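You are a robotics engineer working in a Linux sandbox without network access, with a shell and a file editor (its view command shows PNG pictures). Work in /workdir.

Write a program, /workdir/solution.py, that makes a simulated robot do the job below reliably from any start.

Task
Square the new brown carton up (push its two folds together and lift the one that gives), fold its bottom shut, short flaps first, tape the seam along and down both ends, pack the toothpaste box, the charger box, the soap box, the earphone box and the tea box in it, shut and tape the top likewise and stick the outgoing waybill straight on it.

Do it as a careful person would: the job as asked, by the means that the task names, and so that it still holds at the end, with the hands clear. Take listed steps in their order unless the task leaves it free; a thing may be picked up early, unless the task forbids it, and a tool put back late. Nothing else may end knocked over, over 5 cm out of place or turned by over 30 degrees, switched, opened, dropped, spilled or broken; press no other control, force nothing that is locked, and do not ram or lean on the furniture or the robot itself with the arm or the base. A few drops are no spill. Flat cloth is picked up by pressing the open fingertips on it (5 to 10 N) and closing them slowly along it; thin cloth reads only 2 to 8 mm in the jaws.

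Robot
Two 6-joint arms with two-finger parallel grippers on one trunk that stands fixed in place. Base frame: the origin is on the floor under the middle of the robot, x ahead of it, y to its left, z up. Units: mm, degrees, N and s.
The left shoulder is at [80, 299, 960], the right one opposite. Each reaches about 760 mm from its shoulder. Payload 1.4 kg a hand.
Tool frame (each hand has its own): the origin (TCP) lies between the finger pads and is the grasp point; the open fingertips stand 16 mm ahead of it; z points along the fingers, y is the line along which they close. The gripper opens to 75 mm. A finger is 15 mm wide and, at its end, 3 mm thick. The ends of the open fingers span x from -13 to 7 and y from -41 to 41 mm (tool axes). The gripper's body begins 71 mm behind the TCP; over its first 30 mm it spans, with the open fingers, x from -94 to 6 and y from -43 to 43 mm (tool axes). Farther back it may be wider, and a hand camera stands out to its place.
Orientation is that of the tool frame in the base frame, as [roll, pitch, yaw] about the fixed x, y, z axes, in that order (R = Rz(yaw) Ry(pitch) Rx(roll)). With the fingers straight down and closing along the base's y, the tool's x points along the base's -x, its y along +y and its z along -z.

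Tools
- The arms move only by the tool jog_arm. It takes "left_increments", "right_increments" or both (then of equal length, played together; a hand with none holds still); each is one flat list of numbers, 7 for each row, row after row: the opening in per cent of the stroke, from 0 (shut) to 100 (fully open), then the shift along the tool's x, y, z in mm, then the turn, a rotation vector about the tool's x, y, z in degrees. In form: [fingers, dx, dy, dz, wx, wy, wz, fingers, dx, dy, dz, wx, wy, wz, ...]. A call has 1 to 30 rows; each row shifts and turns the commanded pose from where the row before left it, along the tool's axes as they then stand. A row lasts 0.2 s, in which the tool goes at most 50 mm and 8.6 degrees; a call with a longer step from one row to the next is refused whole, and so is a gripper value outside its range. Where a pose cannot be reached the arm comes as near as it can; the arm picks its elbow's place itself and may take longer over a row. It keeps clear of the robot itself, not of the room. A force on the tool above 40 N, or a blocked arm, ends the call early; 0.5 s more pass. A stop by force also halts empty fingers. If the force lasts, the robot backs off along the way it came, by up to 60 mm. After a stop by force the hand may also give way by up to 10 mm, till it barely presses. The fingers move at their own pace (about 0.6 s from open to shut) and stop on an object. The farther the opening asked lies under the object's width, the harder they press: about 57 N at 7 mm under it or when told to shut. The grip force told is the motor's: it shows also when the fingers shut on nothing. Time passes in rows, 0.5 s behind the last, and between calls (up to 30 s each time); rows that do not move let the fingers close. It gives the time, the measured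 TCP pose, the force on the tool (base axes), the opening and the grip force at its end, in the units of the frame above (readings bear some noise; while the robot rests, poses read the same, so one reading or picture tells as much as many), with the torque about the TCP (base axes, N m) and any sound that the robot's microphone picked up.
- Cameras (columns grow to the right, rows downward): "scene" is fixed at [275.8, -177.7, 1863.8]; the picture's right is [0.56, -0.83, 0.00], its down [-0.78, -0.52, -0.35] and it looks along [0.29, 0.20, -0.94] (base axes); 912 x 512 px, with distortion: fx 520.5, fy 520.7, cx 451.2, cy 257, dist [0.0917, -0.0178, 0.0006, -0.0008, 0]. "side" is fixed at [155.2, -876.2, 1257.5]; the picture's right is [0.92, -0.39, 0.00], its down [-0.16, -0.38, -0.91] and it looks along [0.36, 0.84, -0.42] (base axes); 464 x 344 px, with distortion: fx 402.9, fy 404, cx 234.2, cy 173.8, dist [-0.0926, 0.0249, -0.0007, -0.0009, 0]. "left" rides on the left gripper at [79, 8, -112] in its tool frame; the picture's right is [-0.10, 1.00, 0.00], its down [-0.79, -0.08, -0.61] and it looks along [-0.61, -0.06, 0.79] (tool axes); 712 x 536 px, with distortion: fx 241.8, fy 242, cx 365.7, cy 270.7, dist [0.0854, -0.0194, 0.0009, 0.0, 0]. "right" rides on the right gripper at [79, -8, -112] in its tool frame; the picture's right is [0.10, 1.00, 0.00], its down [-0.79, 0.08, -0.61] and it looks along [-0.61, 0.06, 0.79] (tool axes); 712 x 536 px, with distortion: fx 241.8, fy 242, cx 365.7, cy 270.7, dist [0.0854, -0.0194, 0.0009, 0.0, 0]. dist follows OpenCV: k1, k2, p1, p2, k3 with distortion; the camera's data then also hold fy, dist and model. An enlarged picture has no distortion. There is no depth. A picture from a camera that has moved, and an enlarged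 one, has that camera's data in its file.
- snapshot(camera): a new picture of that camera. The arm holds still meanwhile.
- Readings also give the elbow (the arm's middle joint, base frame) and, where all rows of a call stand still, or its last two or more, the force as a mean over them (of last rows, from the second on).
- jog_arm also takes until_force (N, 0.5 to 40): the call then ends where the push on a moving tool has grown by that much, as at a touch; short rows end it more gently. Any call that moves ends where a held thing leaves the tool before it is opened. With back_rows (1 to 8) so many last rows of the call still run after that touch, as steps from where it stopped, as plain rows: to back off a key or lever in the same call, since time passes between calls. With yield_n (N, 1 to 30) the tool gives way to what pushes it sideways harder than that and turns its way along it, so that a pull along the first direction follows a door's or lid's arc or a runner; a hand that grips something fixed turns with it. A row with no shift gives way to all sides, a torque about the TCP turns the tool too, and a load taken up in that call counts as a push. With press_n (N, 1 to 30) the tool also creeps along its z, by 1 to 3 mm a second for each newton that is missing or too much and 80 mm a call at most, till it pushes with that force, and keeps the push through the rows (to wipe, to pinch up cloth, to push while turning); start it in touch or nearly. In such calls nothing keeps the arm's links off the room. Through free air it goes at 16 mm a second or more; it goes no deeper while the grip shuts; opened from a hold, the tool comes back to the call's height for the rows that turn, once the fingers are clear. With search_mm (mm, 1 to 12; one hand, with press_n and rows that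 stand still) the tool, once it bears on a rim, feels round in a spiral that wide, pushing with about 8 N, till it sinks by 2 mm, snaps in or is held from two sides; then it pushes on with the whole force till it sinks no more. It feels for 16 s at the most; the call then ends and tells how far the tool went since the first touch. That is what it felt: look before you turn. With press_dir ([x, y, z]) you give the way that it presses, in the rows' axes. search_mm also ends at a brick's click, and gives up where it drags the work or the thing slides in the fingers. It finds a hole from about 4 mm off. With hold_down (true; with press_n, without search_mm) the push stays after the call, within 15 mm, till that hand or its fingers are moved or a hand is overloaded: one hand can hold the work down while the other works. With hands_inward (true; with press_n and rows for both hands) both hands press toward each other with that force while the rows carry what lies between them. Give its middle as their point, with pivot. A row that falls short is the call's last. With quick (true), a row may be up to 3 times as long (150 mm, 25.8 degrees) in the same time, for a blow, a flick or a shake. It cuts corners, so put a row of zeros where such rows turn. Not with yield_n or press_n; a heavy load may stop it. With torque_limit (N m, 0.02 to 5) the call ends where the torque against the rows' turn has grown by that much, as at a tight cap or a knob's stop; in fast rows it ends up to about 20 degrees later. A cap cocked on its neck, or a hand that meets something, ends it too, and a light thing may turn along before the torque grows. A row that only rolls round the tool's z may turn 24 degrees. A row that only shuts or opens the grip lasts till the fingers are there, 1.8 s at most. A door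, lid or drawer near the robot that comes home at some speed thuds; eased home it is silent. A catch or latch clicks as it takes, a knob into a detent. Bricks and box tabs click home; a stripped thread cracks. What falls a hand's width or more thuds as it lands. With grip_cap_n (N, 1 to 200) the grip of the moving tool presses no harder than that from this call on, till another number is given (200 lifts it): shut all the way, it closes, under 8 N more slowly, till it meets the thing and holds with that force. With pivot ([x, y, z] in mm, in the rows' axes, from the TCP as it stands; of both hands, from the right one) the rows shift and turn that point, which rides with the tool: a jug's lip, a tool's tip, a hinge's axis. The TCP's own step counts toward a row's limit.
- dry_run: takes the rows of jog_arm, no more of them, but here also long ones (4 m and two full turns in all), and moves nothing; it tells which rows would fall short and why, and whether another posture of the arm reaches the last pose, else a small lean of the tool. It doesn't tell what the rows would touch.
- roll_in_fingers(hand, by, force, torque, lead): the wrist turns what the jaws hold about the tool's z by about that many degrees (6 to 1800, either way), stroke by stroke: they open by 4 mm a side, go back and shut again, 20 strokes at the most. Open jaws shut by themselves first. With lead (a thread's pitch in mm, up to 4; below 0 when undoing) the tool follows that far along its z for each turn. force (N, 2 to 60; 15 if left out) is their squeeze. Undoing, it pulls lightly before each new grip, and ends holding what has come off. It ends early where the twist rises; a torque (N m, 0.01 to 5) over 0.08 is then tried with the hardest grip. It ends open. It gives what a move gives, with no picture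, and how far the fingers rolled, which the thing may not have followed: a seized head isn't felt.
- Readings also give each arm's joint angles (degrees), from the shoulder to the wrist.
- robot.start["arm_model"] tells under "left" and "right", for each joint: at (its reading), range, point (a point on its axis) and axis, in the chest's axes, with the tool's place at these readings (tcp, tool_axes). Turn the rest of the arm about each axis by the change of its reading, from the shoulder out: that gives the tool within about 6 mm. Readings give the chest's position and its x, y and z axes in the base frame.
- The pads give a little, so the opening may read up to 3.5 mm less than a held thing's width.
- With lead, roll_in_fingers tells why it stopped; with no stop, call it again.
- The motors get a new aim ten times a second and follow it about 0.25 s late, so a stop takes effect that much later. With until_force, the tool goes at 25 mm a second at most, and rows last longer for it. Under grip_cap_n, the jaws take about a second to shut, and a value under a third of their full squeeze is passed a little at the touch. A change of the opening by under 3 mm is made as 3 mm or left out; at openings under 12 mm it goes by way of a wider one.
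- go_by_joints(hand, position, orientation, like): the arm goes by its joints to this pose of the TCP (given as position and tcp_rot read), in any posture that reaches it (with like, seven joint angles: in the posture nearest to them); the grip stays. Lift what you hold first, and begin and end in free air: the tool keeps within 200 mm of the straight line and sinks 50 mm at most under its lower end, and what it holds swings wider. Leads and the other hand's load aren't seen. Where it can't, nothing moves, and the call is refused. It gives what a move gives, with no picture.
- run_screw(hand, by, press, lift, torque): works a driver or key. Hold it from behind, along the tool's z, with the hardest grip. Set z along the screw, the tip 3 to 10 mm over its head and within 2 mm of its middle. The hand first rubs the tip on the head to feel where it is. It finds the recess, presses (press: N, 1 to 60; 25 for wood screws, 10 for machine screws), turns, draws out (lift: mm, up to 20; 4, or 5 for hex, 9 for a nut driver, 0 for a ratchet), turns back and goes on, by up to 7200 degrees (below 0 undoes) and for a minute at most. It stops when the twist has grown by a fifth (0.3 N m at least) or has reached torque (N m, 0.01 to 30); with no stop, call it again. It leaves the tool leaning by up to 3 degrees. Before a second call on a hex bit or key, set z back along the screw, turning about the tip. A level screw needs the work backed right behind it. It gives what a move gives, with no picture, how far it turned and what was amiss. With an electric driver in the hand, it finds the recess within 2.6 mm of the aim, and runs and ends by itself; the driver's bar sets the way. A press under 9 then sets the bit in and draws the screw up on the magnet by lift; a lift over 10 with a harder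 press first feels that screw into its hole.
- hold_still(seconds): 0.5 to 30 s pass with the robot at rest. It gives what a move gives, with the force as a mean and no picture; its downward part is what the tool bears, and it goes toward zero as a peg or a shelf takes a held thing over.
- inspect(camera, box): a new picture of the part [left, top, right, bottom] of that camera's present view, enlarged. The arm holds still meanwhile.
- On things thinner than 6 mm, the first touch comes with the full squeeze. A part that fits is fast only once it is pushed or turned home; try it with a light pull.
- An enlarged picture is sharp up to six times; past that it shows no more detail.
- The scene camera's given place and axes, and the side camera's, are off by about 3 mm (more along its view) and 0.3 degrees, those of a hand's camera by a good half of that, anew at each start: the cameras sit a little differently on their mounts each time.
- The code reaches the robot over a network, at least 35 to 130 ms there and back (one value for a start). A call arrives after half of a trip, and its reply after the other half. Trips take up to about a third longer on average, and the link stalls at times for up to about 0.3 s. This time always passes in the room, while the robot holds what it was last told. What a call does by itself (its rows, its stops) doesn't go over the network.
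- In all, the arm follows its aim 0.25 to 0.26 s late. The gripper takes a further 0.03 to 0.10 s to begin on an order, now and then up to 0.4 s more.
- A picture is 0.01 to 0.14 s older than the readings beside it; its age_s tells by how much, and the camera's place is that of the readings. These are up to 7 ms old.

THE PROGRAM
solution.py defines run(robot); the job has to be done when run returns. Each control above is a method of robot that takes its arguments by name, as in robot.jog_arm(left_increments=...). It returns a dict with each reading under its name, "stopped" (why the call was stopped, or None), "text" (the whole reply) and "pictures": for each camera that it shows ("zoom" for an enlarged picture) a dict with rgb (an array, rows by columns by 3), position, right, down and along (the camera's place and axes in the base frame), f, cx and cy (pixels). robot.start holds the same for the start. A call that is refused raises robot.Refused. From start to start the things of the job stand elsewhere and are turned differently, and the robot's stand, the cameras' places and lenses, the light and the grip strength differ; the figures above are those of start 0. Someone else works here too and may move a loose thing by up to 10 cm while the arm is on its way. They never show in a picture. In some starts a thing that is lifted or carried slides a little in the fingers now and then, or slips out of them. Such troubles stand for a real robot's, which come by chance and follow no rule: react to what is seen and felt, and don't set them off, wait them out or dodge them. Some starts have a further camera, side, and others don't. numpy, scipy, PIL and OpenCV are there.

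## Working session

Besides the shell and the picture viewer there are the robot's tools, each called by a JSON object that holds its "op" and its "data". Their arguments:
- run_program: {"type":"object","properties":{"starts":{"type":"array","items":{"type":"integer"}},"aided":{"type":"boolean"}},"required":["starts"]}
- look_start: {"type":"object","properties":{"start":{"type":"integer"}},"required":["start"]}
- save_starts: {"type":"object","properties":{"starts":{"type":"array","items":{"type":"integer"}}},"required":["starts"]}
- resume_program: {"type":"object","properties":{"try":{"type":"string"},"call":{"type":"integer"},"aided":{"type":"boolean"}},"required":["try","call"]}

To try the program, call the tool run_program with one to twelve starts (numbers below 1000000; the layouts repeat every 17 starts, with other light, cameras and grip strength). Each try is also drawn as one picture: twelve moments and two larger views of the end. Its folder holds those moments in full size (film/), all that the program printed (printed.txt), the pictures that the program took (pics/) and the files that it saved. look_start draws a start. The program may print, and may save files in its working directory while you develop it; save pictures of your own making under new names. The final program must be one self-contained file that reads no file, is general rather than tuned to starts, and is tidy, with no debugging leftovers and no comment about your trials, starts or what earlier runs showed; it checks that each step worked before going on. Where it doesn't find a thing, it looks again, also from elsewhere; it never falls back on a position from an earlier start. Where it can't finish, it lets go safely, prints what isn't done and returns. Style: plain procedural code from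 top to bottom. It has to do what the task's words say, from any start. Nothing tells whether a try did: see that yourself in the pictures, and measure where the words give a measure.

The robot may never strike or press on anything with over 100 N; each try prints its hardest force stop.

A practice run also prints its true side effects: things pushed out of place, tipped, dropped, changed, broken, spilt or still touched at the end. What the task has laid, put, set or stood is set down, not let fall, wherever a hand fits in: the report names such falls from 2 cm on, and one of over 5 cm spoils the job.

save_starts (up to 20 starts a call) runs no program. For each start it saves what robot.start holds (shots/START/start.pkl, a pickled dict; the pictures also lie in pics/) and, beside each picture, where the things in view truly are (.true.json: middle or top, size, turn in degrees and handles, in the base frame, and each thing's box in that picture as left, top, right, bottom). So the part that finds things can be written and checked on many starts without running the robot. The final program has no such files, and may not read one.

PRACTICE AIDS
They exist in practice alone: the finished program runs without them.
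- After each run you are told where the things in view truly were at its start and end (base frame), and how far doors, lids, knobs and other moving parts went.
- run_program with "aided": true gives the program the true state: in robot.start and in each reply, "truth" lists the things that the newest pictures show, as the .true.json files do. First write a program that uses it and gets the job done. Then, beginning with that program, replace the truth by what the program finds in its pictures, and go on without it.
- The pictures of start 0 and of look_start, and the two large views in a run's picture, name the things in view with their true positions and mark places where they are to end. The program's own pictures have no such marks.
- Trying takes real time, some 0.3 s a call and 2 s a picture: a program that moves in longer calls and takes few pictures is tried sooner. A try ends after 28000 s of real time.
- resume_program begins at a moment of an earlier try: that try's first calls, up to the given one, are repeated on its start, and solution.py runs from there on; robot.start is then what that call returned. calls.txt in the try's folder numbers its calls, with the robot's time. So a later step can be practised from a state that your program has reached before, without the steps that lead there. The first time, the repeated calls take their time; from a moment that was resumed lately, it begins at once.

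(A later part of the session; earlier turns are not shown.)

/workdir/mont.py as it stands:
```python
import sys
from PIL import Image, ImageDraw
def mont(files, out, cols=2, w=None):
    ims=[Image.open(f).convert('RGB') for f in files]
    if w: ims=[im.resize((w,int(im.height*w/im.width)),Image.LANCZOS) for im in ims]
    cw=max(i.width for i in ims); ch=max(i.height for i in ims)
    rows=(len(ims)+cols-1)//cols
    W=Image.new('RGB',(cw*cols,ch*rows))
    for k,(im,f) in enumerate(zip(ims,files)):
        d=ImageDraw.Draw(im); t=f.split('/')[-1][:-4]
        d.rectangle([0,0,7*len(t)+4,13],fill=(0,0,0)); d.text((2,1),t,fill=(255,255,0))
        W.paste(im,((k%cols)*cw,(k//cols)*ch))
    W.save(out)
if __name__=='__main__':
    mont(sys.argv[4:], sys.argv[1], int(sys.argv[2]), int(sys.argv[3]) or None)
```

```bash
cd /workdir && cat src/i_pick.py src/k_pack.py && tail -n 32 runs/109_start28/log.txt | cut -c1-200
```

```text
# ---------------------------------------------------------------- picking and placing

def search_near(name, views):
    """Looks for a thing round its known place. Tells how well it is seen, where, and how far that is from the known place."""
    old = THINGS[name]
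    yaw = heading(old[:3, 0])
    score, T = search(name, views, old[:2, 3], (130, 130), yaw + np.arange(-48, 49, 12) if name not in BOXES else yaw + np.arange(-84, 85, 12))
    print('  near', name, round(score, 2), (T[:2, 3] - old[:2, 3]).round(), round(wrap(heading(T[:3, 0]) - yaw)))
    return score, T, np.linalg.norm(T[:2, 3] - old[:2, 3]) + abs(wrap(heading(T[:3, 0]) - yaw))


def find_thing(name, hand):
    """Finds a thing exactly with a hand's camera. While it is not seen, searches the whole table and looks from elsewhere."""
    for choice in range(4):
        middle = corners(bulk(name, THINGS[name])).mean((0, 1))
        views = look_from(hand, middle, (260, 300, 340), surroundings(), choice)
        score, T, _ = search_near(name, views) if views else (0, None, 0)
        if score > 0.44 - 0.04 * choice:
            THINGS[name] = T
            return
        park(hand)
        views.append(look('scene'))
        look_round(views, surroundings())
        THINGS[name] = search_table(name, views)[1]
    fail(f'the {name} is not to be seen')


def held_balls(name, grip):
    """Balls, in the tool's frame, that fill a thing held thus."""
    balls = []
    for middle, _, half in bulk(name, np.eye(4)):
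        radius = min(half[1], half[2]) + 2
        counts = np.ceil(half[:2] / radius).astype(int)
        xs, ys = (np.linspace(-1, 1, count) * max(side - radius, 0) for count, side in zip(counts, half))
        balls += [(*xf(inv(grip), middle + [x, y, 0]), radius) for x in xs for y in ys]
    return np.array(balls)


def pick(hand, name, best_grip, opening=100):
    """Takes a thing by the grip that suits where it lies, and lifts it. Gives that grip, in the thing's frame."""
    width = SHAPES[name][0]['size'][1]
    for attempt in range(5):
        find_thing(name, hand)
        grip = best_grip()
        travel(hand, lifted(hand, 85, THINGS[name] @ grip), surroundings(), opening)
        score, T, change = search_near(name, [look(hand), look('scene')])
        if change > 32 and (score > 0.3 or attempt % 2 == 0):
            continue
        if score > 0.3:
            THINGS[name] = T
        follow(15, **{hand: lifted(hand, 45, THINGS[name] @ grip)})
        settle(hand)
        follow(10, **{hand: THINGS[name] @ grip})
        settle(hand)
        fingers(5, **{hand: 0})
        print('  gap', finger_gap(hand), off_aim(hand).round(1))
        if abs(finger_gap(hand) + 1.5 - width) < 5:
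            weight, centre = WEIGHTS[name]
            ARM[hand].update(held=held_balls(name, grip), weight=[(weight * Z, xf(inv(grip), centre))])
            del THINGS[name]
            follow(12, **{hand: lifted(hand, 70)})
            return grip
        fingers(4, **{hand: opening})
        follow(15, **{hand: lifted(hand, 85)})
    fail(f'the {name} cannot be gripped')


def let_go(hand, opening):
    ARM[hand].update(held=None, weight=[], point=TIP, trim=np.zeros(6))
    send({hand: [command(hand, ARM[hand]['q'])] * 2})
    fingers(4, **{hand: opening})


def put(hand, name, T, grip):
    """Sets the held thing down on the table at T."""
    travel(hand, lifted(hand, 45, T @ grip), surroundings())
    settle(hand)
    follow(8, **{hand: T @ grip})
    let_go(hand, 90)
    THINGS[name] = T
    follow(15, **{hand: lifted(hand, 85)})


# ---------------------------------------------------------------- packing

# Where each box goes: along the carton, across it, and how high above its floor. The left short flap keeps room to be bent in.
SLOTS = {'toothpaste box': (-20, -37, 0), 'charger box': (21, 31, 0), 'soap box': (-64, 31, 0),
         'earphone box': (-26, 30, 34), 'tea box': (-22, -32, 34)}
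PACKING_LEAN = 12


def box_grip(name, along, slant, spin, roll=0):
    """Across a box, in its frame. Rolled fingers go as deep as the table lets the lower one."""
    height = SHAPES[name][0]['size'][2]
    return placed([along, 0, max(height - 27 + abs(slant) / 3, 3 + 35 * abs(sin(roll)) + 8 * abs(sin(slant)))],
                  rot(X, roll) @ rot(Y, -slant) @ lean(spin=spin), TIP)


def in_slot(name):
    """The box as it is set down in the carton, leaning towards the middle, where the hand has room."""
    s, y, z = SLOTS[name]
    lift = SHAPES[name][0]['size'][1] / 2 * sin(PACKING_LEAN)
    return STATE['carton']['pose'] @ pose([s, y, z + lift - HALF_HEIGHT[0]], rot(X, PACKING_LEAN * np.sign(y)))


def packing_grips(name):
    """The grips on a box, and how much room each leaves the hand in the carton."""
    length, width, _ = SHAPES[name][0]['size']
    grips = np.array([box_grip(name, along, slant, spin) for along in np.linspace(-1, 1, 11) * min(length / 2 - 9, 30)
                      for slant in np.arange(-22.5, 23, 2.5) for spin in (0, 180)])
    ways = [[in_slot(name) @ grip, shift(z=25) @ in_slot(name) @ grip] for grip in grips]
    return grips, rate('left', ways, ROOM + panels(STATE['carton'])[:8], width + 8) - np.abs(grips[:, 0, 3]) / 20


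def taking(name, grips):
    """How well the left hand gets at a box with each of these grips, from either end."""
    return [rate('left', [[end @ grip, lifted('left', 60, end @ grip)] for grip in grips], surroundings(name), 75)
            for end in (THINGS[name], THINGS[name] @ pose(np.zeros(3), rot(Z, 180)))]


def best_of(what, name, grips, scores):
    """The best grip on a box; the box's known pose is turned end for end where that suits it."""
    both = overall(np.array(taking(name, grips)), scores)
    end, k = choose(what, list(np.ndindex(both.shape)), both.ravel())
    THINGS[name] = THINGS[name] @ pose(np.zeros(3), rot(Z, 180 * end))
    return grips[k]


def bring_near(name):
    """Moves a box that lies awkwardly to a free place from which it can be packed."""
    options = [(slant, spin, roll) for slant in range(-60, 61, 10) for spin in (0, 180) for roll in range(-24, 25, 4)]
    grips = np.array([box_grip(name, 0, *option) for option in options])
    grip = pick('left', name, lambda: best_of('fetch a box', name, grips, [12 - abs(roll) / 3 - abs(slant) / 30 for slant, _, roll in options]))
    slant, spin, _ = options[int(np.argmin(np.abs(grips - grip).sum((1, 2))))]
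    level = box_grip(name, 0, slant, spin)
    grips, scores = packing_grips(name)
    places = [pose([x, y, TABLE], rot(Z, yaw)) for x in range(int(STATE['front']) + 60, 521, 30) for y in range(130, 431, 30) for yaw in range(0, 360, 30)]
    fits = rate('left', [[T @ level, lifted('left', 60, T @ level), T @ grips[np.argmax(scores)]] for T in places], surroundings(), 75)
    for k in np.flatnonzero(fits > 0):
        fits[k] = overall(fits[k], room_for(bulk(name, places[k])) - 15)
    put('left', name, choose('put a box down', places, fits), level)


def way_in(low, gap):
    """Poses, from above the flaps down to this one, that keep the hand and the box clear of the carton."""
    C, way = STATE['carton']['pose'], [low]
    steps = [(tilt, along) for tilt in range(0, 16, 3) for along in range(-18, 19, 6)]
    for rise in (30, 35, 35, 35, 35, 40):
        body = xf(way[-1], [0, 0, -100])
        tries = np.array([placed(body + C[:3, :3] @ [along, 0, rise], rot(C[:3, 1], tilt) @ way[-1][:3, :3], [0, 0, -100]) for tilt, along in steps])
        scores = np.minimum(rate('left', tries[:, None], ROOM + panels(STATE['carton'])[:8], gap, ARM['left']['held']), 16)
        way.append(choose('enter the carton', tries, scores - [tilt / 6 + abs(along) / 12 for tilt, along in steps]))
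    return way[::-1]


def pack_box(name):
    grips, scores = packing_grips(name)
    if np.minimum(taking(name, grips), scores).max() < min(8, scores.max() - 2):
        bring_near(name)
    grip = pick('left', name, lambda: best_of('pack a box', name, grips, scores))
    gap = SHAPES[name][0]['size'][1] + 9
    way = way_in(in_slot(name) @ grip, gap)
    travel('left', way[0], surroundings())
    settle('left')
    report('above')
    for stations in (way[1:3], way[3:5], way[5:6]):
        follow(10, 4, left=stations)
        settle('left', within=2.5)
    follow(6, left=way[-1])
    report('in')
    let_go('left', gap / 0.75)
    follow(10, 4, left=way[::-1])
    report('out')


def pack():
    for name in SLOTS:
        pack_box(name)
        save(name[:3])
    withdraw()
pinched 2.8 th 91.4 [365  -3 830] az 81 xz -1 Z [-99  15   0] fl [ 1  0  1 -9] [-2 -2 -1] [ 4  0 13] give 5 8
up th 91.4 [392 -71 839] az 141 xz -2 Z [-21 -22  95] fl [ 1  0  1 -1] [-2 -2 -1] [-4 -1 -6] give 4 4
down th 91.4 [410 -56 808] az 140 xz -0 Z [ -5  -6 100] fl [ 1  0  1 -1] [-2 -2 -1] [ 2 -2  2] give 4 1
  found [405. -51.] 139.7 92.1 [ 0.  0.  0.  0. 90. 90. 90. 90.] 0.93
stands th 91.4 [410 -56 802] az 140 xz -0 Z [  0   1 100] fl [ 1  0  1 -1] [-3 -2 -1] [-1  0  3] give 4 6
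saved s7 at 673.0
STEP 7 pack the boxes
  near toothpaste box 0.6 [-4.  3.] 0
pack a box 9 (0, 41)
  near toothpaste box 0.46 [ 1. -4.] 1
cut short: stopped in row 1 (left hand): the force on the tool passed its limit at 54 N (the readings are from after the stop); the commanded pose is now the measured one
  gap 39.4 [ 4.4  1.1 -0.7]
above th 91.4 [410 -56 802] az 140 xz -0 Z [  0   0 100] fl [1 0 1 0] [1 0 1] [-1 -1  2] give 7 5
in th 91.4 [412 -56 803] az 141 xz 0 Z [  0   0 100] fl [ 1 -4  1  0] [10 -8 22] [-1 -1  2] give 25 5
out th 91.4 [417 -58 802] az 141 xz -0 Z [  0   0 100] fl [-1 -1  1  0] [ 9  1 -2] [-1 -1  2] give 15 5
saved too at 722.3
  near charger box 0.69 [-5.  3.] 1
pack a box 0 (1, 351)
  near charger box 0.56 [ 127. -107.] -36
  near charger box 0.57 [-0.  1.] 0
pack a box 0 (0, 351)
  near charger box 0.56 [ 127. -108.] -36
  near charger box 0.56 [ 0. -0.] 0
pack a box 0 (0, 351)
  near charger box 0.56 [ 127. -108.] -36
  near charger box 0.54 [0. 0.] 0
pack a box 0 (0, 351)
  near charger box 0.56 [ 127. -108.] -36
  near charger box 0.57 [0. 1.] 0
pack a box 0 (0, 351)
  near charger box 0.56 [ 127. -109.] -36
Stopped: the charger box cannot be gripped. Not done: pack the boxes; fold the short top flaps; fold the long top flaps; tape the top; put the tape gun back; stick the waybill on
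```

View /workdir/runs/109_start28/film.png

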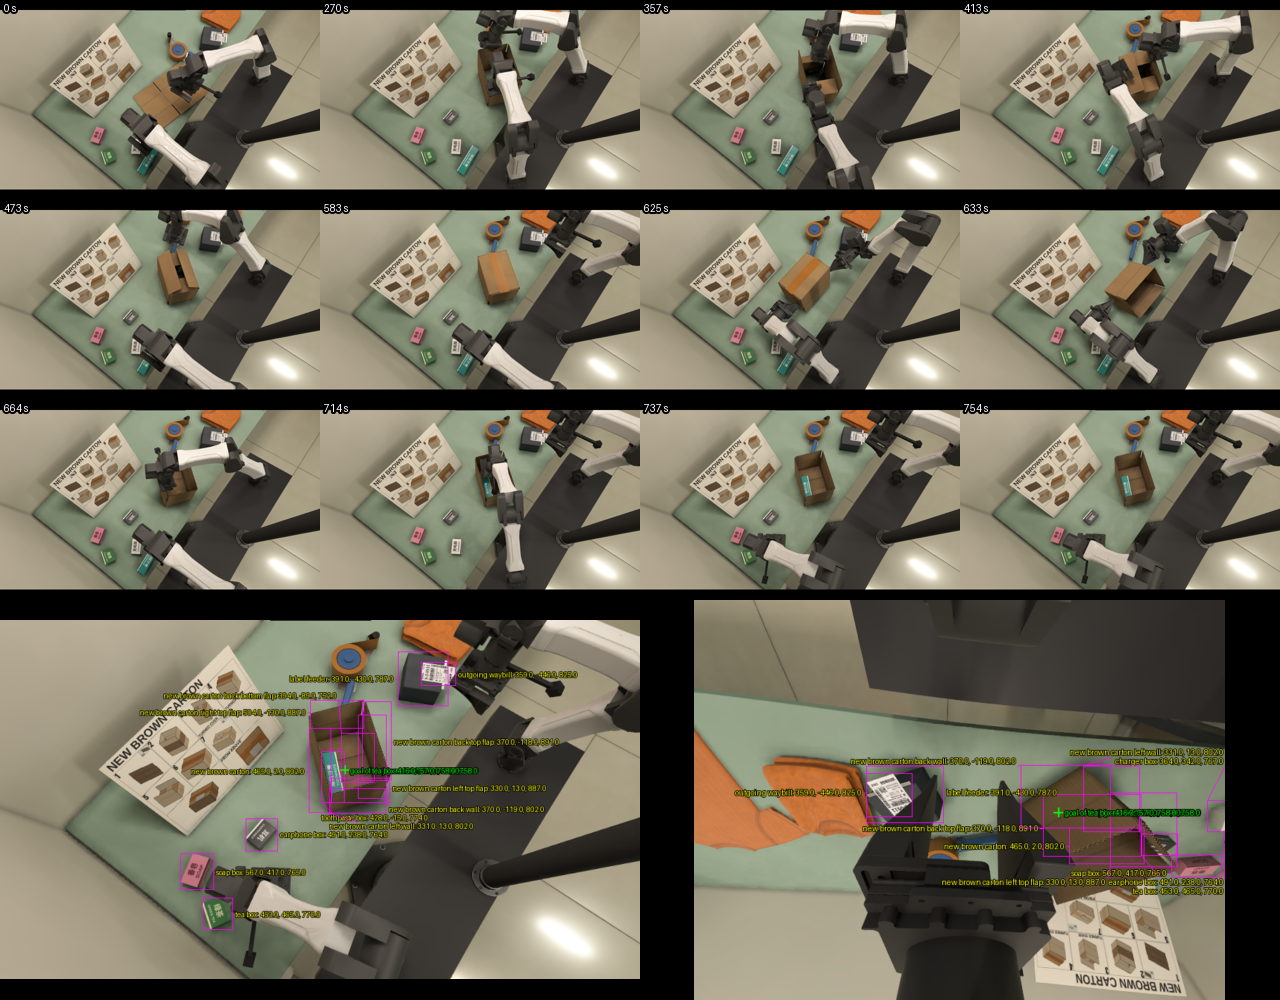

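```bash
cd /workdir && ls runs/109_start28/pics | tail -40 | tr '\n' ' '; grep -n "" runs/109_start28/calls.txt | sed -n '388,412p' | cut -c1-200
```

```text
588_side.json 588_side.png 600_scene.json 600_scene.png 601_side.json 601_side.png 605_scene.json 605_scene.png 606_side.json 606_side.png 609_left.json 609_left.png 612_left.json 612_left.png 613_scene.json 613_scene.png 616_left.json 616_left.png 619_left.json 619_left.png 620_scene.json 620_scene.png 623_left.json 623_left.png 626_left.json 626_left.png 627_scene.json 627_scene.png 630_left.json 630_left.png 633_left.json 633_left.png 634_scene.json 634_scene.png 637_left.json 637_left.png 640_left.json 640_left.png 641_scene.json 641_scene.png 388:388 491.2 s jog_arm
389:389 491.3 s snapshot
390:390 491.3 s snapshot
391:391 497.6 s jog_arm
392:392 498.3 s jog_arm
393:393 499.7 s jog_arm
394:394 500.6 s jog_arm
395:395 501.6 s jog_arm
396:396 502.8 s jog_arm
397:397 503.9 s jog_arm
398:398 504.9 s jog_arm
399:399 505.9 s jog_arm
400:400 507.2 s jog_arm
401:401 508.4 s jog_arm
402:402 509.6 s jog_arm
403:403 511.1 s jog_arm
404:404 512.7 s jog_arm
405:405 514.3 s jog_arm
406:406 514.3 s snapshot
407:407 514.4 s snapshot
408:408 518.2 s jog_arm
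409:409 520.6 s jog_arm
410:410 521.4 s jog_arm
411:411 522.3 s jog_arm
412:412 523.0 s jog_arm
```

```bash
cd /workdir && python3 mont.py view/m.png 2 640 runs/109_start28/pics/609_left.png runs/109_start28/pics/612_left.png && grep -n -B6 -A3 "54 N" runs/109_start28/*.txt | cut -c1-200 | head -30; grep -n "gap 39.4" -B3 runs/109_start28/log.txt | head; ls runs/109_start28
```

```text
runs/109_start28/log.txt-148-stands th 91.4 [410 -56 802] az 140 xz -0 Z [  0   1 100] fl [ 1  0  1 -1] [-3 -2 -1] [-1  0  3] give 4 6
runs/109_start28/log.txt-149-saved s7 at 673.0
runs/109_start28/log.txt-150-STEP 7 pack the boxes
runs/109_start28/log.txt-151-  near toothpaste box 0.6 [-4.  3.] 0
runs/109_start28/log.txt-152-pack a box 9 (0, 41)
runs/109_start28/log.txt-153-  near toothpaste box 0.46 [ 1. -4.] 1
runs/109_start28/log.txt:154:cut short: stopped in row 1 (left hand): the force on the tool passed its limit at 54 N (the readings are from after the stop); the commanded pose is now the measured one
runs/109_start28/log.txt-155-  gap 39.4 [ 4.4  1.1 -0.7]
runs/109_start28/log.txt-156-above th 91.4 [410 -56 802] az 140 xz -0 Z [  0   0 100] fl [1 0 1 0] [1 0 1] [-1 -1  2] give 7 5
runs/109_start28/log.txt-157-in th 91.4 [412 -56 803] az 141 xz 0 Z [  0   0 100] fl [ 1 -4  1  0] [10 -8 22] [-1 -1  2] give 25 5
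152-pack a box 9 (0, 41)
153-  near toothpaste box 0.46 [ 1. -4.] 1
154-cut short: stopped in row 1 (left hand): the force on the tool passed its limit at 54 N (the readings are from after the stop); the commanded pose is now the measured one
155:  gap 39.4 [ 4.4  1.1 -0.7]
calls.txt
edge.pkl
film
film.png
gun.pkl
log.txt
pics
printed.txt
rolled.pkl
s4.pkl
s5.pkl
s6.pkl
s7.pkl
short0.pkl
shorts.pkl
solution.py
too.pkl
turned.pkl
```

View /workdir/view/m.png

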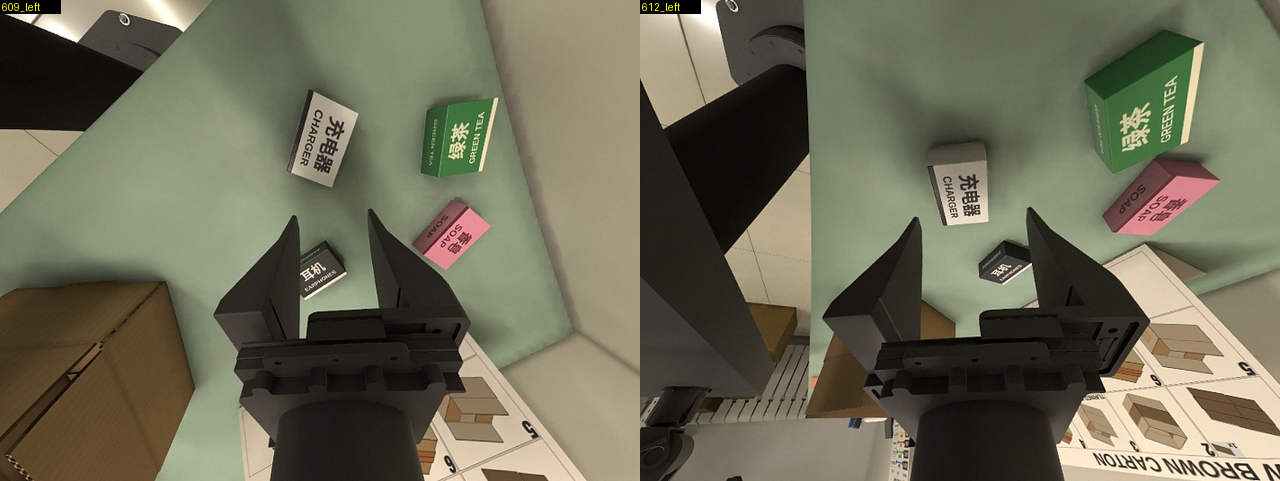

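```bash
cd /workdir && cat res.py full.py cn.py && cat src/g_open.py src/j_tape.py
```

```text
# res.py RUN STEP -> writes solution.py that resumes the job at that step, prints the call number
import sys,re
run,k=sys.argv[1],int(sys.argv[2]);last=sys.argv[3] if len(sys.argv)>3 else '99'
open('/workdir/solution.py','w').write(f'''import sys; sys.path.insert(0,'/workdir/dev')
from aid import *
def run(robot):
    restore(robot,'{run}/s{k}');lib.STEPS=STEPS[:{last}]
    quiet(robot,lambda:lib.run(robot,{k}))
''')
t=float(re.findall(r'saved s%d at ([\d.]+)'%k,open(f'/workdir/runs/{run}/log.txt').read())[-1])
L=[l.split() for l in open(f'/workdir/runs/{run}/calls.txt')]
print([' '.join(l) for l in L if abs(float(l[1])-t)<0.06])
import sys; sys.path.insert(0,'/workdir/dev')
from aid import *
def run(robot):
    quiet(robot,lambda:lib.run(robot))
# cn.py RUN NAME -> number of the last call before that saved state
import sys,re
run,name=sys.argv[1:3]
t=float(re.findall(r'saved %s at ([\d.]+)'%name,open(f'/workdir/runs/{run}/log.txt').read())[-1])
L=[l.split() for l in open(f'/workdir/runs/{run}/calls.txt')]
print([' '.join(l) for l in L if abs(float(l[1])-t)<0.45])


# ---------------------------------------------------------------- handling the carton

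def left_fold():
    """On the table under the lying carton's left fold: y points along the long walls, away from the carton."""
    box = STATE['carton']
    return pose(box['pose'][:3, 3] * [1, 1, 0] + TABLE * Z, rot(Z, seam_heading(box) - 90)) @ shift(0, (LENGTH + WIDTH * cos(box['corner'])) / 2)


def at_left_fold(F, pitch, aside, slide, up, roll=35):
    return F @ placed([aside, -slide, up], rot(Y, -pitch) @ rot(X, -roll) @ lean(), TIP - 3 * Y)


def site_of(box):
    return np.r_[box['pose'][:2, 3], seam_heading(box)]


def drag_carton(site, span):
    """Slides the carton to a site under two fingertips, which press on its top this far from its middle."""
    box = STATE['carton']
    top = corners(panels(box))[..., 2].max() - 1
    stations = 2 + int(np.abs(site - site_of(box)) @ [1, 1, 2] / 60)
    frames = [pose([*at[:2], top], rot(Z, at[2] - 90)) for at in np.linspace(site_of(box), site, stations)]
    options = [(inward, tilt, ahead) for inward in (0, 30, 60) for tilt in (0, 10, 20, 30, 40) for ahead in (-30, 0, 30)]
    ways, other = {}, None
    for hand in HANDS:
        tries = np.array([[placed(xf(F, [ahead, span * SIDE[hand], 0]), lean(-inward * SIDE[hand], tilt), TIP) for F in frames]
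                          for inward, tilt, ahead in options])
        scores = rate(hand, np.concatenate([shift(z=25) @ tries[:, :1], tries], 1), surroundings('carton'), 0)
        ways[hand] = choose('press on the carton', tries, np.minimum(scores, 20) + [sin(o[0]) * o[1] / 4 - abs(o[2]) / 10 for o in options])
    bring({hand: shift(z=25) @ ways[hand][0] for hand in HANDS}, 0)
    if carton_moved():
        return drag_carton(site, span)
    follow(10, **{hand: [way[0], (way[0], -8 * Z)] for hand, way in ways.items()})
    for k in range(1, stations):
        follow(10, **{hand: (way[k], 2.5 * unit(way[k][:3, 3] - way[k - 1][:3, 3]) - 8 * Z) for hand, way in ways.items()})
        for hand in HANDS:
            trim(hand, Z, 0.7, turning=False)
        report('dragged')
    for hand in HANDS:
        relax(hand)
    follow(10, **{hand: [way[-1], lifted(hand, 45, way[-1])] for hand, way in ways.items()})
    STATE['carton'] = moved(box, site, 1, 0, 0)


def move_carton(site, span, within=40):
    """Drags the carton until it stands at the site. It turns less than the fingertips do."""
    for _ in range(4):
        off = site - site_of(STATE['carton'])
        if np.abs(off) @ [1, 1, 3] < within:
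            return
        drag_carton(site + off * [0, 0, 0.2], span)
        withdraw()
    fail('the carton does not slide')


def slide_flat_carton():
    """Slides the flat carton to where both arms are strong, square to the robot."""
    now = site_of(STATE['carton'])
    best = np.array([max(375, STATE['front'] + 90), 20, 90])
    sites = [np.array([x, y, seam]) for x in best[0] + np.arange(-45, 61, 15) for y in now[1] + np.arange(-30, 31, 10) for seam in (83, 90, 97)]

    def sheet(site):
        return [block([*site[:2], TABLE], site[2], [374, 252, 10])]

    site = choose('lay the carton', sites, [50 + min(20, room_for(sheet(site))) + min(0, room_for(sheet((site + now) / 2)))
                                            - np.abs(site - best) @ [0.3, 0.1, 1] for site in sites])
    if np.abs(site - now) @ [1, 1, 3] > 25:
        drag_carton(site, 115)
        find_carton(corner=0.1)
        report('slid')


def push_folds_together(force, roll):
    """Squeezes the flat carton between the shut fingers and lifts it until it gives. Tells whether it did."""
    F = left_fold()
    along, free = F[:3, 1], surroundings('carton')

    def right_at(pitch, aside, slide, angle, up=0):
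        place = [aside, -slide - LENGTH - 3 - WIDTH * cos(angle), 140 * sin(angle) + up]
        return F @ placed(place, rot(Y, -pitch) @ rot(X, 3 + angle / 6) @ lean(), TIP + 3 * Y)

    options = [(pitch, aside) for pitch in (0, 8, 16, 24, 32) for aside in (0, -15, 15)]
    cost = np.array([pitch / 4 + abs(aside) / 5 for pitch, aside in options])
    low = choose('reach the left fold', options, np.minimum(15, rate(
        'left', [[at_left_fold(F, *o, slide, 0) for slide in (-10, 60)] for o in options], free, 0) + 12) - cost + 12)
    high = choose('reach the right fold', options, np.minimum(15, rate(
        'right', [[right_at(*o, 8, 0), right_at(*o, 60, 100)] for o in options], free, 0) + 6) - cost + 12)

    def left(slide, up, push=None, down=0):
        T = at_left_fold(F, *low, slide, up, roll)
        return T if push is None else (T, -push * along - down * Z)

    def right(slide, angle, up, push=None, down=0):
        T = right_at(*high, slide, angle, up)
        return T if push is None else (T, push * along - down * Z)

    def width():
        return (xf(where('left'), TIP) - xf(where('right'), TIP)) @ along

    bring({'left': left(-10, 22), 'right': right(8, 0, 22)}, 0)
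    if carton_moved():
        return False
    follow(6, left=[left(-8, 0), left(-8, 3, 0, 4), left(0, 3, 6, 4)], right=[right(7, 0, -4), right(7, 0, 0, 0, 3), right(0, 0, 0, 6, 4)])
    follow(10, left=left(0, 3, force, 4), right=right(0, 0, 0, min(force, 17), 0.6 * force))
    flat = width()
    follow(6, left=left(0, 28, force), right=right(0, 0, 0, min(force, 17), 0.6 * force))
    report('left up')
    follow(8, left=[left(0, 28, force), left(0, 8, 15)], right=[right(0, 6, 6, min(force, 18)), right(0, 22, 4, 15)])
    report('right up %.0f' % (flat - width()))
    gave = flat - width() > 8
    if gave:
        stations = [(32, 10), (45, 7), (62, 6), (80, 5), (95, 5)]
        follow(10, left=[left(0, 4, push, 1) for _, push in stations], right=[right(0, angle, 0, push) for angle, push in stations])
        follow(12, left=[left(0, 16, 5), left(60, 16, 5)], right=[right(0, 95, 0, 5), right(60, 95, 0, 5)])
        report('open')
        follow(12, left=[left(60, 16, 2), left(55, 16), left(40, 20), left(20, 45)],
               right=[right(60, 75, 0, 2), right(60, 55, 0), right(60, 30, 0), right(85, 30, 45)])
        STATE['carton'] = set_down({**STATE['carton'], 'corner': 45}, xf(F, [0, -60 - (LENGTH + WIDTH * cos(45)) / 2, 0]), STATE['carton']['pose'][:3, :3])
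    else:
        follow(10, left=[left(0, 3, 4, 2), left(-10, 15)], right=[right(0, 0, 0, 4, 2), right(10, 0, 15)])
    return gave


def bend_past_square():
    """Takes the raised fold between the open fingers and bends the walls well past square, since they spring back."""
    F, box = left_fold(), STATE['carton']
    along, free, corner = F[:3, 1], surroundings('carton'), box['corner']

    def right_at(pitch, angle, up=0, back=0):
        place = [0, -back - LENGTH - 3 - WIDTH * cos(angle), 138 * sin(angle) - 1 + up]
        return F @ placed(place, rot(Y, -pitch) @ rot(X, 24) @ lean(), TIP - 20 * Y)

    pitches = [0, 8, 16, 24, 32]
    low = choose('reach the left fold', pitches, rate('left', [[at_left_fold(F, p, 0, -12, 0)] for p in pitches], free, 0) + 10)
    high = choose('reach the right fold', pitches, rate('right', [[right_at(p, a) for a in (corner, 90, 135)] for p in pitches], free, 40))
    bring({'left': at_left_fold(F, low, 0, -14, 22), 'right': right_at(high, corner, 30, 10)}, {'left': 0, 'right': 53})
    follow(10, left=at_left_fold(F, low, 0, -10, 0), right=right_at(high, corner, 0, 8))
    angles = np.linspace(corner, 100, 4)
    follow(10, left=[(at_left_fold(F, low, 0, 0, 2), -4 * along - 3 * Z)],
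           right=[(right_at(high, angle), 3 * along - np.clip(angle - 55, 0, 42) / 6 * Z) for angle in angles])
    report('square')
    follow(20, left=[at_left_fold(F, low, 0, -20, 8), at_left_fold(F, low, 0, -70, 70)])
    STATE['carton'] = set_down({**box, 'corner': 125}, xf(F, [0, -70, 0]), box['pose'][:3, :3])
    park('left')
    follow(10, right=[(right_at(high, angle), -3 * Z) for angle in (110, 120, 130, 138)])
    report('over')
    wait(10)
    follow(10, right=[right_at(high, angle, 5) for angle in (125, 110, 95, 80)] + [right_at(high, 80, 50)])
    STATE['carton'] = set_down({**box, 'corner': 85}, xf(F, [0, -116, 0]), box['pose'][:3, :3])
    park('right')


def square_up():
    slide_flat_carton()
    for force, roll in ((21, 38), (23, 35), (23, 41), (26, 38), (26, 32), (28, 40), (28, 35)):
        if push_folds_together(force, roll):
            find_carton(corner=30)
            report('rests')
            if STATE['carton']['corner'] > 20:
                break
    else:
        fail('the carton does not open')
    bend_past_square()
    find_carton(corner=15)
    report('squared')


def work_site():
    """Where the carton is folded and taped, and its heading: there the arms need not cross while the gun goes round it."""
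    return np.array([max(405, STATE['front'] + 95), -50, 141])


def moved(box, site, share, roll, lift):
    """The carton when it has gone this share of the way to a site, rolled about its length and lifted."""
    now = site_of(box)
    x, y, seam = now + (site - now) * share
    return set_down(box, (x, y), rot(Z, seam) @ rot(X, roll) @ rot(Z, -now[2]) @ box['pose'][:3, :3], lift)


def stand_up(last_bend):
    """Pinches the upper flap of the lying carton and stands it up at the work site. Bending the flap in eases a high reach."""
    box, site = STATE['carton'], work_site()
    way = [moved(box, site, *step) for step in ((0, 0, 0), (0, 12, 6), (0.2, 25, 22), (0.5, 45, 26))]
    standing = moved(box, site, 1, 90, 0)
    edge = pose(xf(standing['pose'], [0, WIDTH / 2, 0]) * [1, 1, 0] + TABLE * Z, rot(Z, site[2]))
    way += [{**box, 'pose': edge @ pose(lift * Z, rot(X, -tilt)) @ inv(edge) @ standing['pose']} for tilt, lift in ((18, 20), (18, 0), (10, 0), (3, 0))]
    bends = (-16, -6, 0, 0, 0, 0, last_bend / 2, last_bend)

    def pinching(slant, flip, aside):
        grip = pose([aside, BOARD / 2, 52], rot(Y, slant) @ axes(-Z, flip * Y))
        poses = [b['pose'] @ flap_frame(3, bend, b['corner']) @ grip for b, bend in zip(way, bends)]
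        poses[0][:3, 3] = (box['pose'] @ flap_frame(3, box['flaps'][3], box['corner']) @ grip)[:3, 3]
        return [poses[0] @ shift(z=-60)] + poses + [pose(poses[-1][:3, 3] + 62 * Z, rot(edge[:3, 0], -12) @ poses[-1][:3, :3])]

    options = [(slant, flip, aside) for slant in range(-15, 61, 15) for flip in (1, -1) for aside in (-75, -50, -25, 0)]
    scores = rate('right', [pinching(*o) for o in options], surroundings('carton'), 37)
    poses = pinching(*choose('pinch the flap', options, np.minimum(scores, 20) + [o[2] / 15 for o in options]))
    travel('right', poses[0], surroundings(), 50)
    settle('right')
    if carton_moved():
        return stand_up(last_bend)
    follow(15, right=poses[1])
    fingers(5, right=0)
    report('pinched %.1f' % finger_gap('right'))
    follow(12, 4, right=poses[2:6])
    report('up')
    settle('right', within=4)
    follow(8, 3, right=poses[6:9])
    report('down')
    fingers(4, right=25)
    follow(15, openings={'right': 70}, right=poses[9])
    STATE['carton'] = standing
    park('right')
    find_carton(corner=4)
    report('stands')


def lay_down():
    """Squeezes the standing carton between two fingertips and tips it away from the robot, on to its side.

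    The tips hold only while they stand nearly square to the walls, so they keep their slant and spin as the carton rolls.
    """
    box = STATE['carton']
    C = box['pose']
    rolls = (0, 12, 26, 42, 58, 74, 88)
    way = [moved(box, site_of(box), 0, roll, 5 * sin(2 * roll))['pose'] for roll in rolls]
    ways, pushes = {}, {}
    for k, hand in enumerate(HANDS):
        spot = xf(wall_frame(k, box['corner']), [-50 * SIDE[hand], BOARD + 2, -24])
        pushes[hand] = -(C @ wall_frame(k, box['corner']))[:3, 1]
        slants = [cos(15) * pushes[hand] + sin(15) * C[:3, :3] @ [0, -sin(pitch), -cos(pitch)] for pitch in range(20, 101, 10)]
        tries = np.array([[placed(xf(T, spot), axes(along, rot(C[:3, 0], spin + roll) @ Z), TIP) for roll, T in zip(rolls, way)]
                          for along in slants for spin in range(0, 360, 15)])
        ends = pose(-30 * pushes[hand]) @ tries[:, [0, -1]]
        ways[hand] = choose('take the carton by its ends', tries, overall(*(rate(hand, poses, surroundings('carton'), 0) for poses in (tries, ends))))

    def holding(k, inward, force=0):
        return {hand: (pose(inward * pushes[hand]) @ ways[hand][k], force * pushes[hand]) for hand in HANDS}

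    bring({hand: T for hand, (T, _) in holding(0, -25).items()}, 0)
    if carton_moved():
        return lay_down()
    report('near')
    follow(6, **holding(0, 2))
    follow(8, **holding(0, 4, 9))
    report('squeezed')
    for k in range(1, len(rolls)):
        follow(10, 4, **holding(k, 4, 9))
        for hand in HANDS:
            trim(hand, pushes[hand], 0.5, turning=False)
        report('rolled')
    for hand in HANDS:
        relax(hand)
    follow(8, **holding(-1, 0))
    follow(12, **holding(-1, -30))
    lying = moved(box, site_of(box), 0, 90, 0)['pose'] @ pose(np.zeros(3), rot(X, 180))
    STATE['carton'] = carton(lying, 180 - box['corner'], box['flaps'][[4, 5, 7, 6, 0, 1, 3, 2]])
    STATE['flipped'] = True
    withdraw()


def turn_over():
    """Lays the carton on its side with the open end towards the robot, and stands it up on its taped bottom."""
    move_carton(np.array([max(430, STATE['front'] + 115), 0, 90]), 80)
    save('turned')
    lay_down()
    save('rolled')
    stand_up(0)


# ---------------------------------------------------------------- taping

ROLLER = np.array([230.0, -34, 28])
TAPE_WAY = [(-160, -50, 0), (-125, 0, 0), (-100, 12, 3), (-30, 12, 20), (40, 12, 35), (110, 12, 50), (137, -10, 54), (126, -64, 54), (200, 15, 30)]


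def gun_grip(slant, reverse):
    """On the handle, as near to the roll as the fingers' sloping backs allow."""
    along = 42 if reverse else min(42, 23 + slant)
    return pose([along, 0, 25 if reverse else 30], rot(Y, -slant) @ lean(spin=180 * reverse))


def carrying_grip(*places):
    slants = range(40, 0, -5)
    scores = rate('right', [[up @ T @ gun_grip(slant, False) for T in places for up in (np.eye(4), shift(z=85))] for slant in slants],
                  surroundings('gun'), 60)
    return gun_grip(choose('take the gun', slants, np.minimum(scores, 12)), False)


def gun_at(s, z, tilt):
    """The gun with its roller at s along the seam and z over the lid, its handle tilted forward from upright."""
    return STATE['carton']['pose'] @ placed([s, 5, z + LID], rot(Y, tilt) @ np.array([-Z, -X, Y]).T, ROLLER)


def gun_stand():
    """A free place where the gun can be put with one grip and taken with the reverse one, which taping needs."""
    site = work_site()
    box = [block([*site[:2], TABLE], site[2], [LENGTH + 50, WIDTH + 50, 10])]
    places = [pose([x, y, TABLE], rot(Z, yaw)) for x in range(220, 561, 20) for y in range(-480, -139, 20)
              for yaw in (*range(-110, -39, 10), *range(40, 111, 10))]
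    grips = [carrying_grip(THINGS['gun']), gun_grip(0, True), gun_grip(20, True)]
    scores = np.minimum(20, rate('right', [[up @ T @ grip for grip in grips for up in (np.eye(4), shift(z=85))] for T in places], surroundings('gun'), 60))
    for k in np.flatnonzero(scores > -2):
        blocks = bulk('gun', places[k])
        x, y, _ = corners(blocks).reshape(-1, 3).T
        others = box + bulk('feeder', THINGS['feeder'])
        scores[k] = min(scores[k], apart(blocks, others), x.min() - STATE['front'] + 20, y.min() - THINGS['feeder'][1, 3] + 80)
        scores[k] += 0.1 * min(apart(blocks, box), 60)
    return choose('turn the gun', places, scores)


def move_gun(goal):
    grip = pick('right', 'gun', lambda: carrying_grip(THINGS['gun'], goal), 90)
    put('right', 'gun', goal, grip)


def take_gun():
    """Takes the gun from its stand in the reverse grip."""
    def best_grip():
        grips = [gun_grip(slant, True) for slant in range(0, 26, 5)]
        return choose('hold the gun', grips, np.minimum(
            rate('right', [[THINGS['gun'] @ grip] for grip in grips], surroundings('gun'), 60) + 15,
            rate('right', [[gun_at(*at) @ grip for at in TAPE_WAY] for grip in grips], ROOM + STATE['walls'], 22)))

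    grip = pick('right', 'gun', best_grip, 90)
    ARM['right']['point'] = xf(inv(grip), ROLLER)
    return grip


def hold_seam():
    """Presses both long flaps shut with the left hand's open fingers."""
    C = STATE['carton']['pose']

    def above(tilt, height):
        return C @ placed([45, 0, LID + 5 + height], lean(180, tilt), TIP)

    tilts = (30, 35, 40, 45)
    tilt = choose('hold the seam', tilts, rate('left', [[above(t, 0), above(t, 60)] for t in tilts], surroundings('carton'), 55) + np.array(tilts) / 2)
    travel('left', above(tilt, 60), surroundings(), 70)
    settle('left')
    if carton_moved():
        return hold_seam()
    follow(8, left=[above(tilt, 35), (above(tilt, 15), -9 * Z), (above(tilt, 0), -18 * Z)])
    STATE['carton'] = with_folds(STATE['carton'], (2, 3), 90)
    report('held')


def hold_lid(grip):
    """Moves the left hand to the lid's far edge, out of the gun's way, and holds the carton down there."""
    C = STATE['carton']['pose']
    other = as_obstacle('right', posture('right', np.array([gun_at(*at) @ grip for at in TAPE_WAY[3:]])), 22, ARM['right']['held'])
    places = [C @ placed([s, -66, LID + 3], lean(towards, tilt, spin), TIP) for s in (-20, 20, 60)
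              for towards in range(60, 151, 15) for tilt in (25, 35, 45) for spin in range(-180, 180, 30)]
    T = choose('hold the lid', places, rate('left', [[T, shift(z=45) @ T] for T in places], surroundings('carton'), 0, None, other))
    follow(10, left=[ARM['left']['aim'], lifted('left', 60)])
    travel('left', shift(z=45) @ T, surroundings(), 0)
    settle('left')
    follow(8, left=[T, (T, -14 * Z)])


def lay_tape(grip):
    """Rolls the tape up the right end, along the seam and down the left end, and cuts it."""
    C = STATE['carton']['pose']

    def roll(s, z, tilt, inward=0, down=0, gain=0.7):
        force = C[:3, :3] @ [inward, 0, -down]
        follow(8, 3, right=(gun_at(s, z, tilt) @ grip, force), left=(ARM['left']['aim'], ARM['left']['force'] * Z - 0.5 * force * [1, 1, 0]))
        trim('right', unit(force) if force.any() else None, gain)
        s, side, z = xf(inv(C) @ where('right'), ARM['right']['point'])
        print('  roll', np.round([s, side, z - LID]), round(tilt), *[h[6:] for h in STATE['heard']]); STATE['heard'].clear()
        return s, z - LID

    travel('right', gun_at(-165, -50, 0) @ grip, surroundings())
    settle('right')
    roll(-140, -50, 0)
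    roll(-125, -50, 0, 2)
    wall = roll(-123, -50, 0, 5)[0]
    for z, push in ((-32, 5), (-14, 4), (0, 2.5), (8, 2), (14, 2), (20, 2), (26, 2)):
        s, height = roll(wall, z, 0, push, gain=0.5)
        if s > wall + 7:
            break
    s = max(s, wall + 20)
    roll(s, height, 2, gain=0)
    roll(s + 3, 15, 3, down=4, gain=0.5)
    top = roll(s + 6, 15, 4, down=8, gain=0.5)[1]
    for s in np.arange(s + 26, -29, 22):
        top = roll(s, top, (s + 115) / 5, down=8)[1]
    report('first part')
    hold_lid(grip)
    for s in np.linspace(s, 95, 6)[1:]:
        top = roll(s, top, (s + 115) / 4.3, down=8)[1]
    report('second part')
    save('edge')
    roll(108, top, 52, down=5, gain=0.5)
    roll(114, top, 52, down=1, gain=0.3)
    for s, z in ((128, top), (137, 0), (137, -12), (128, -14)):
        roll(s, z, 54, gain=0.4)
    roll(125, -14, 54, -2, gain=0.4)
    wall = roll(124, -14, 54, -5, gain=0.4)[0]
    for z in (-28, -42, -54, -64):
        wall = roll(wall, z, 54, -5, gain=0.6)[0]
    report('far wall')
    relax('right')
    for at in ((wall + 5, -60, 54), (150, -50, 45), (185, -20, 35), (200, 15, 30), (200, 50, 30)):
        roll(*at, gain=0)
    follow(10, left=[ARM['left']['aim'], lifted('left', 60)])
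    report('cut')


def tape_seam():
    grip = take_gun()
    hold_seam()
    STATE['gun'] = grip
    save('gun')
    lay_tape(grip)
    park('left')
    put('right', 'gun', STATE['stand'], grip)
    park('right')
    find_carton(corner=3)
    report('taped')
```

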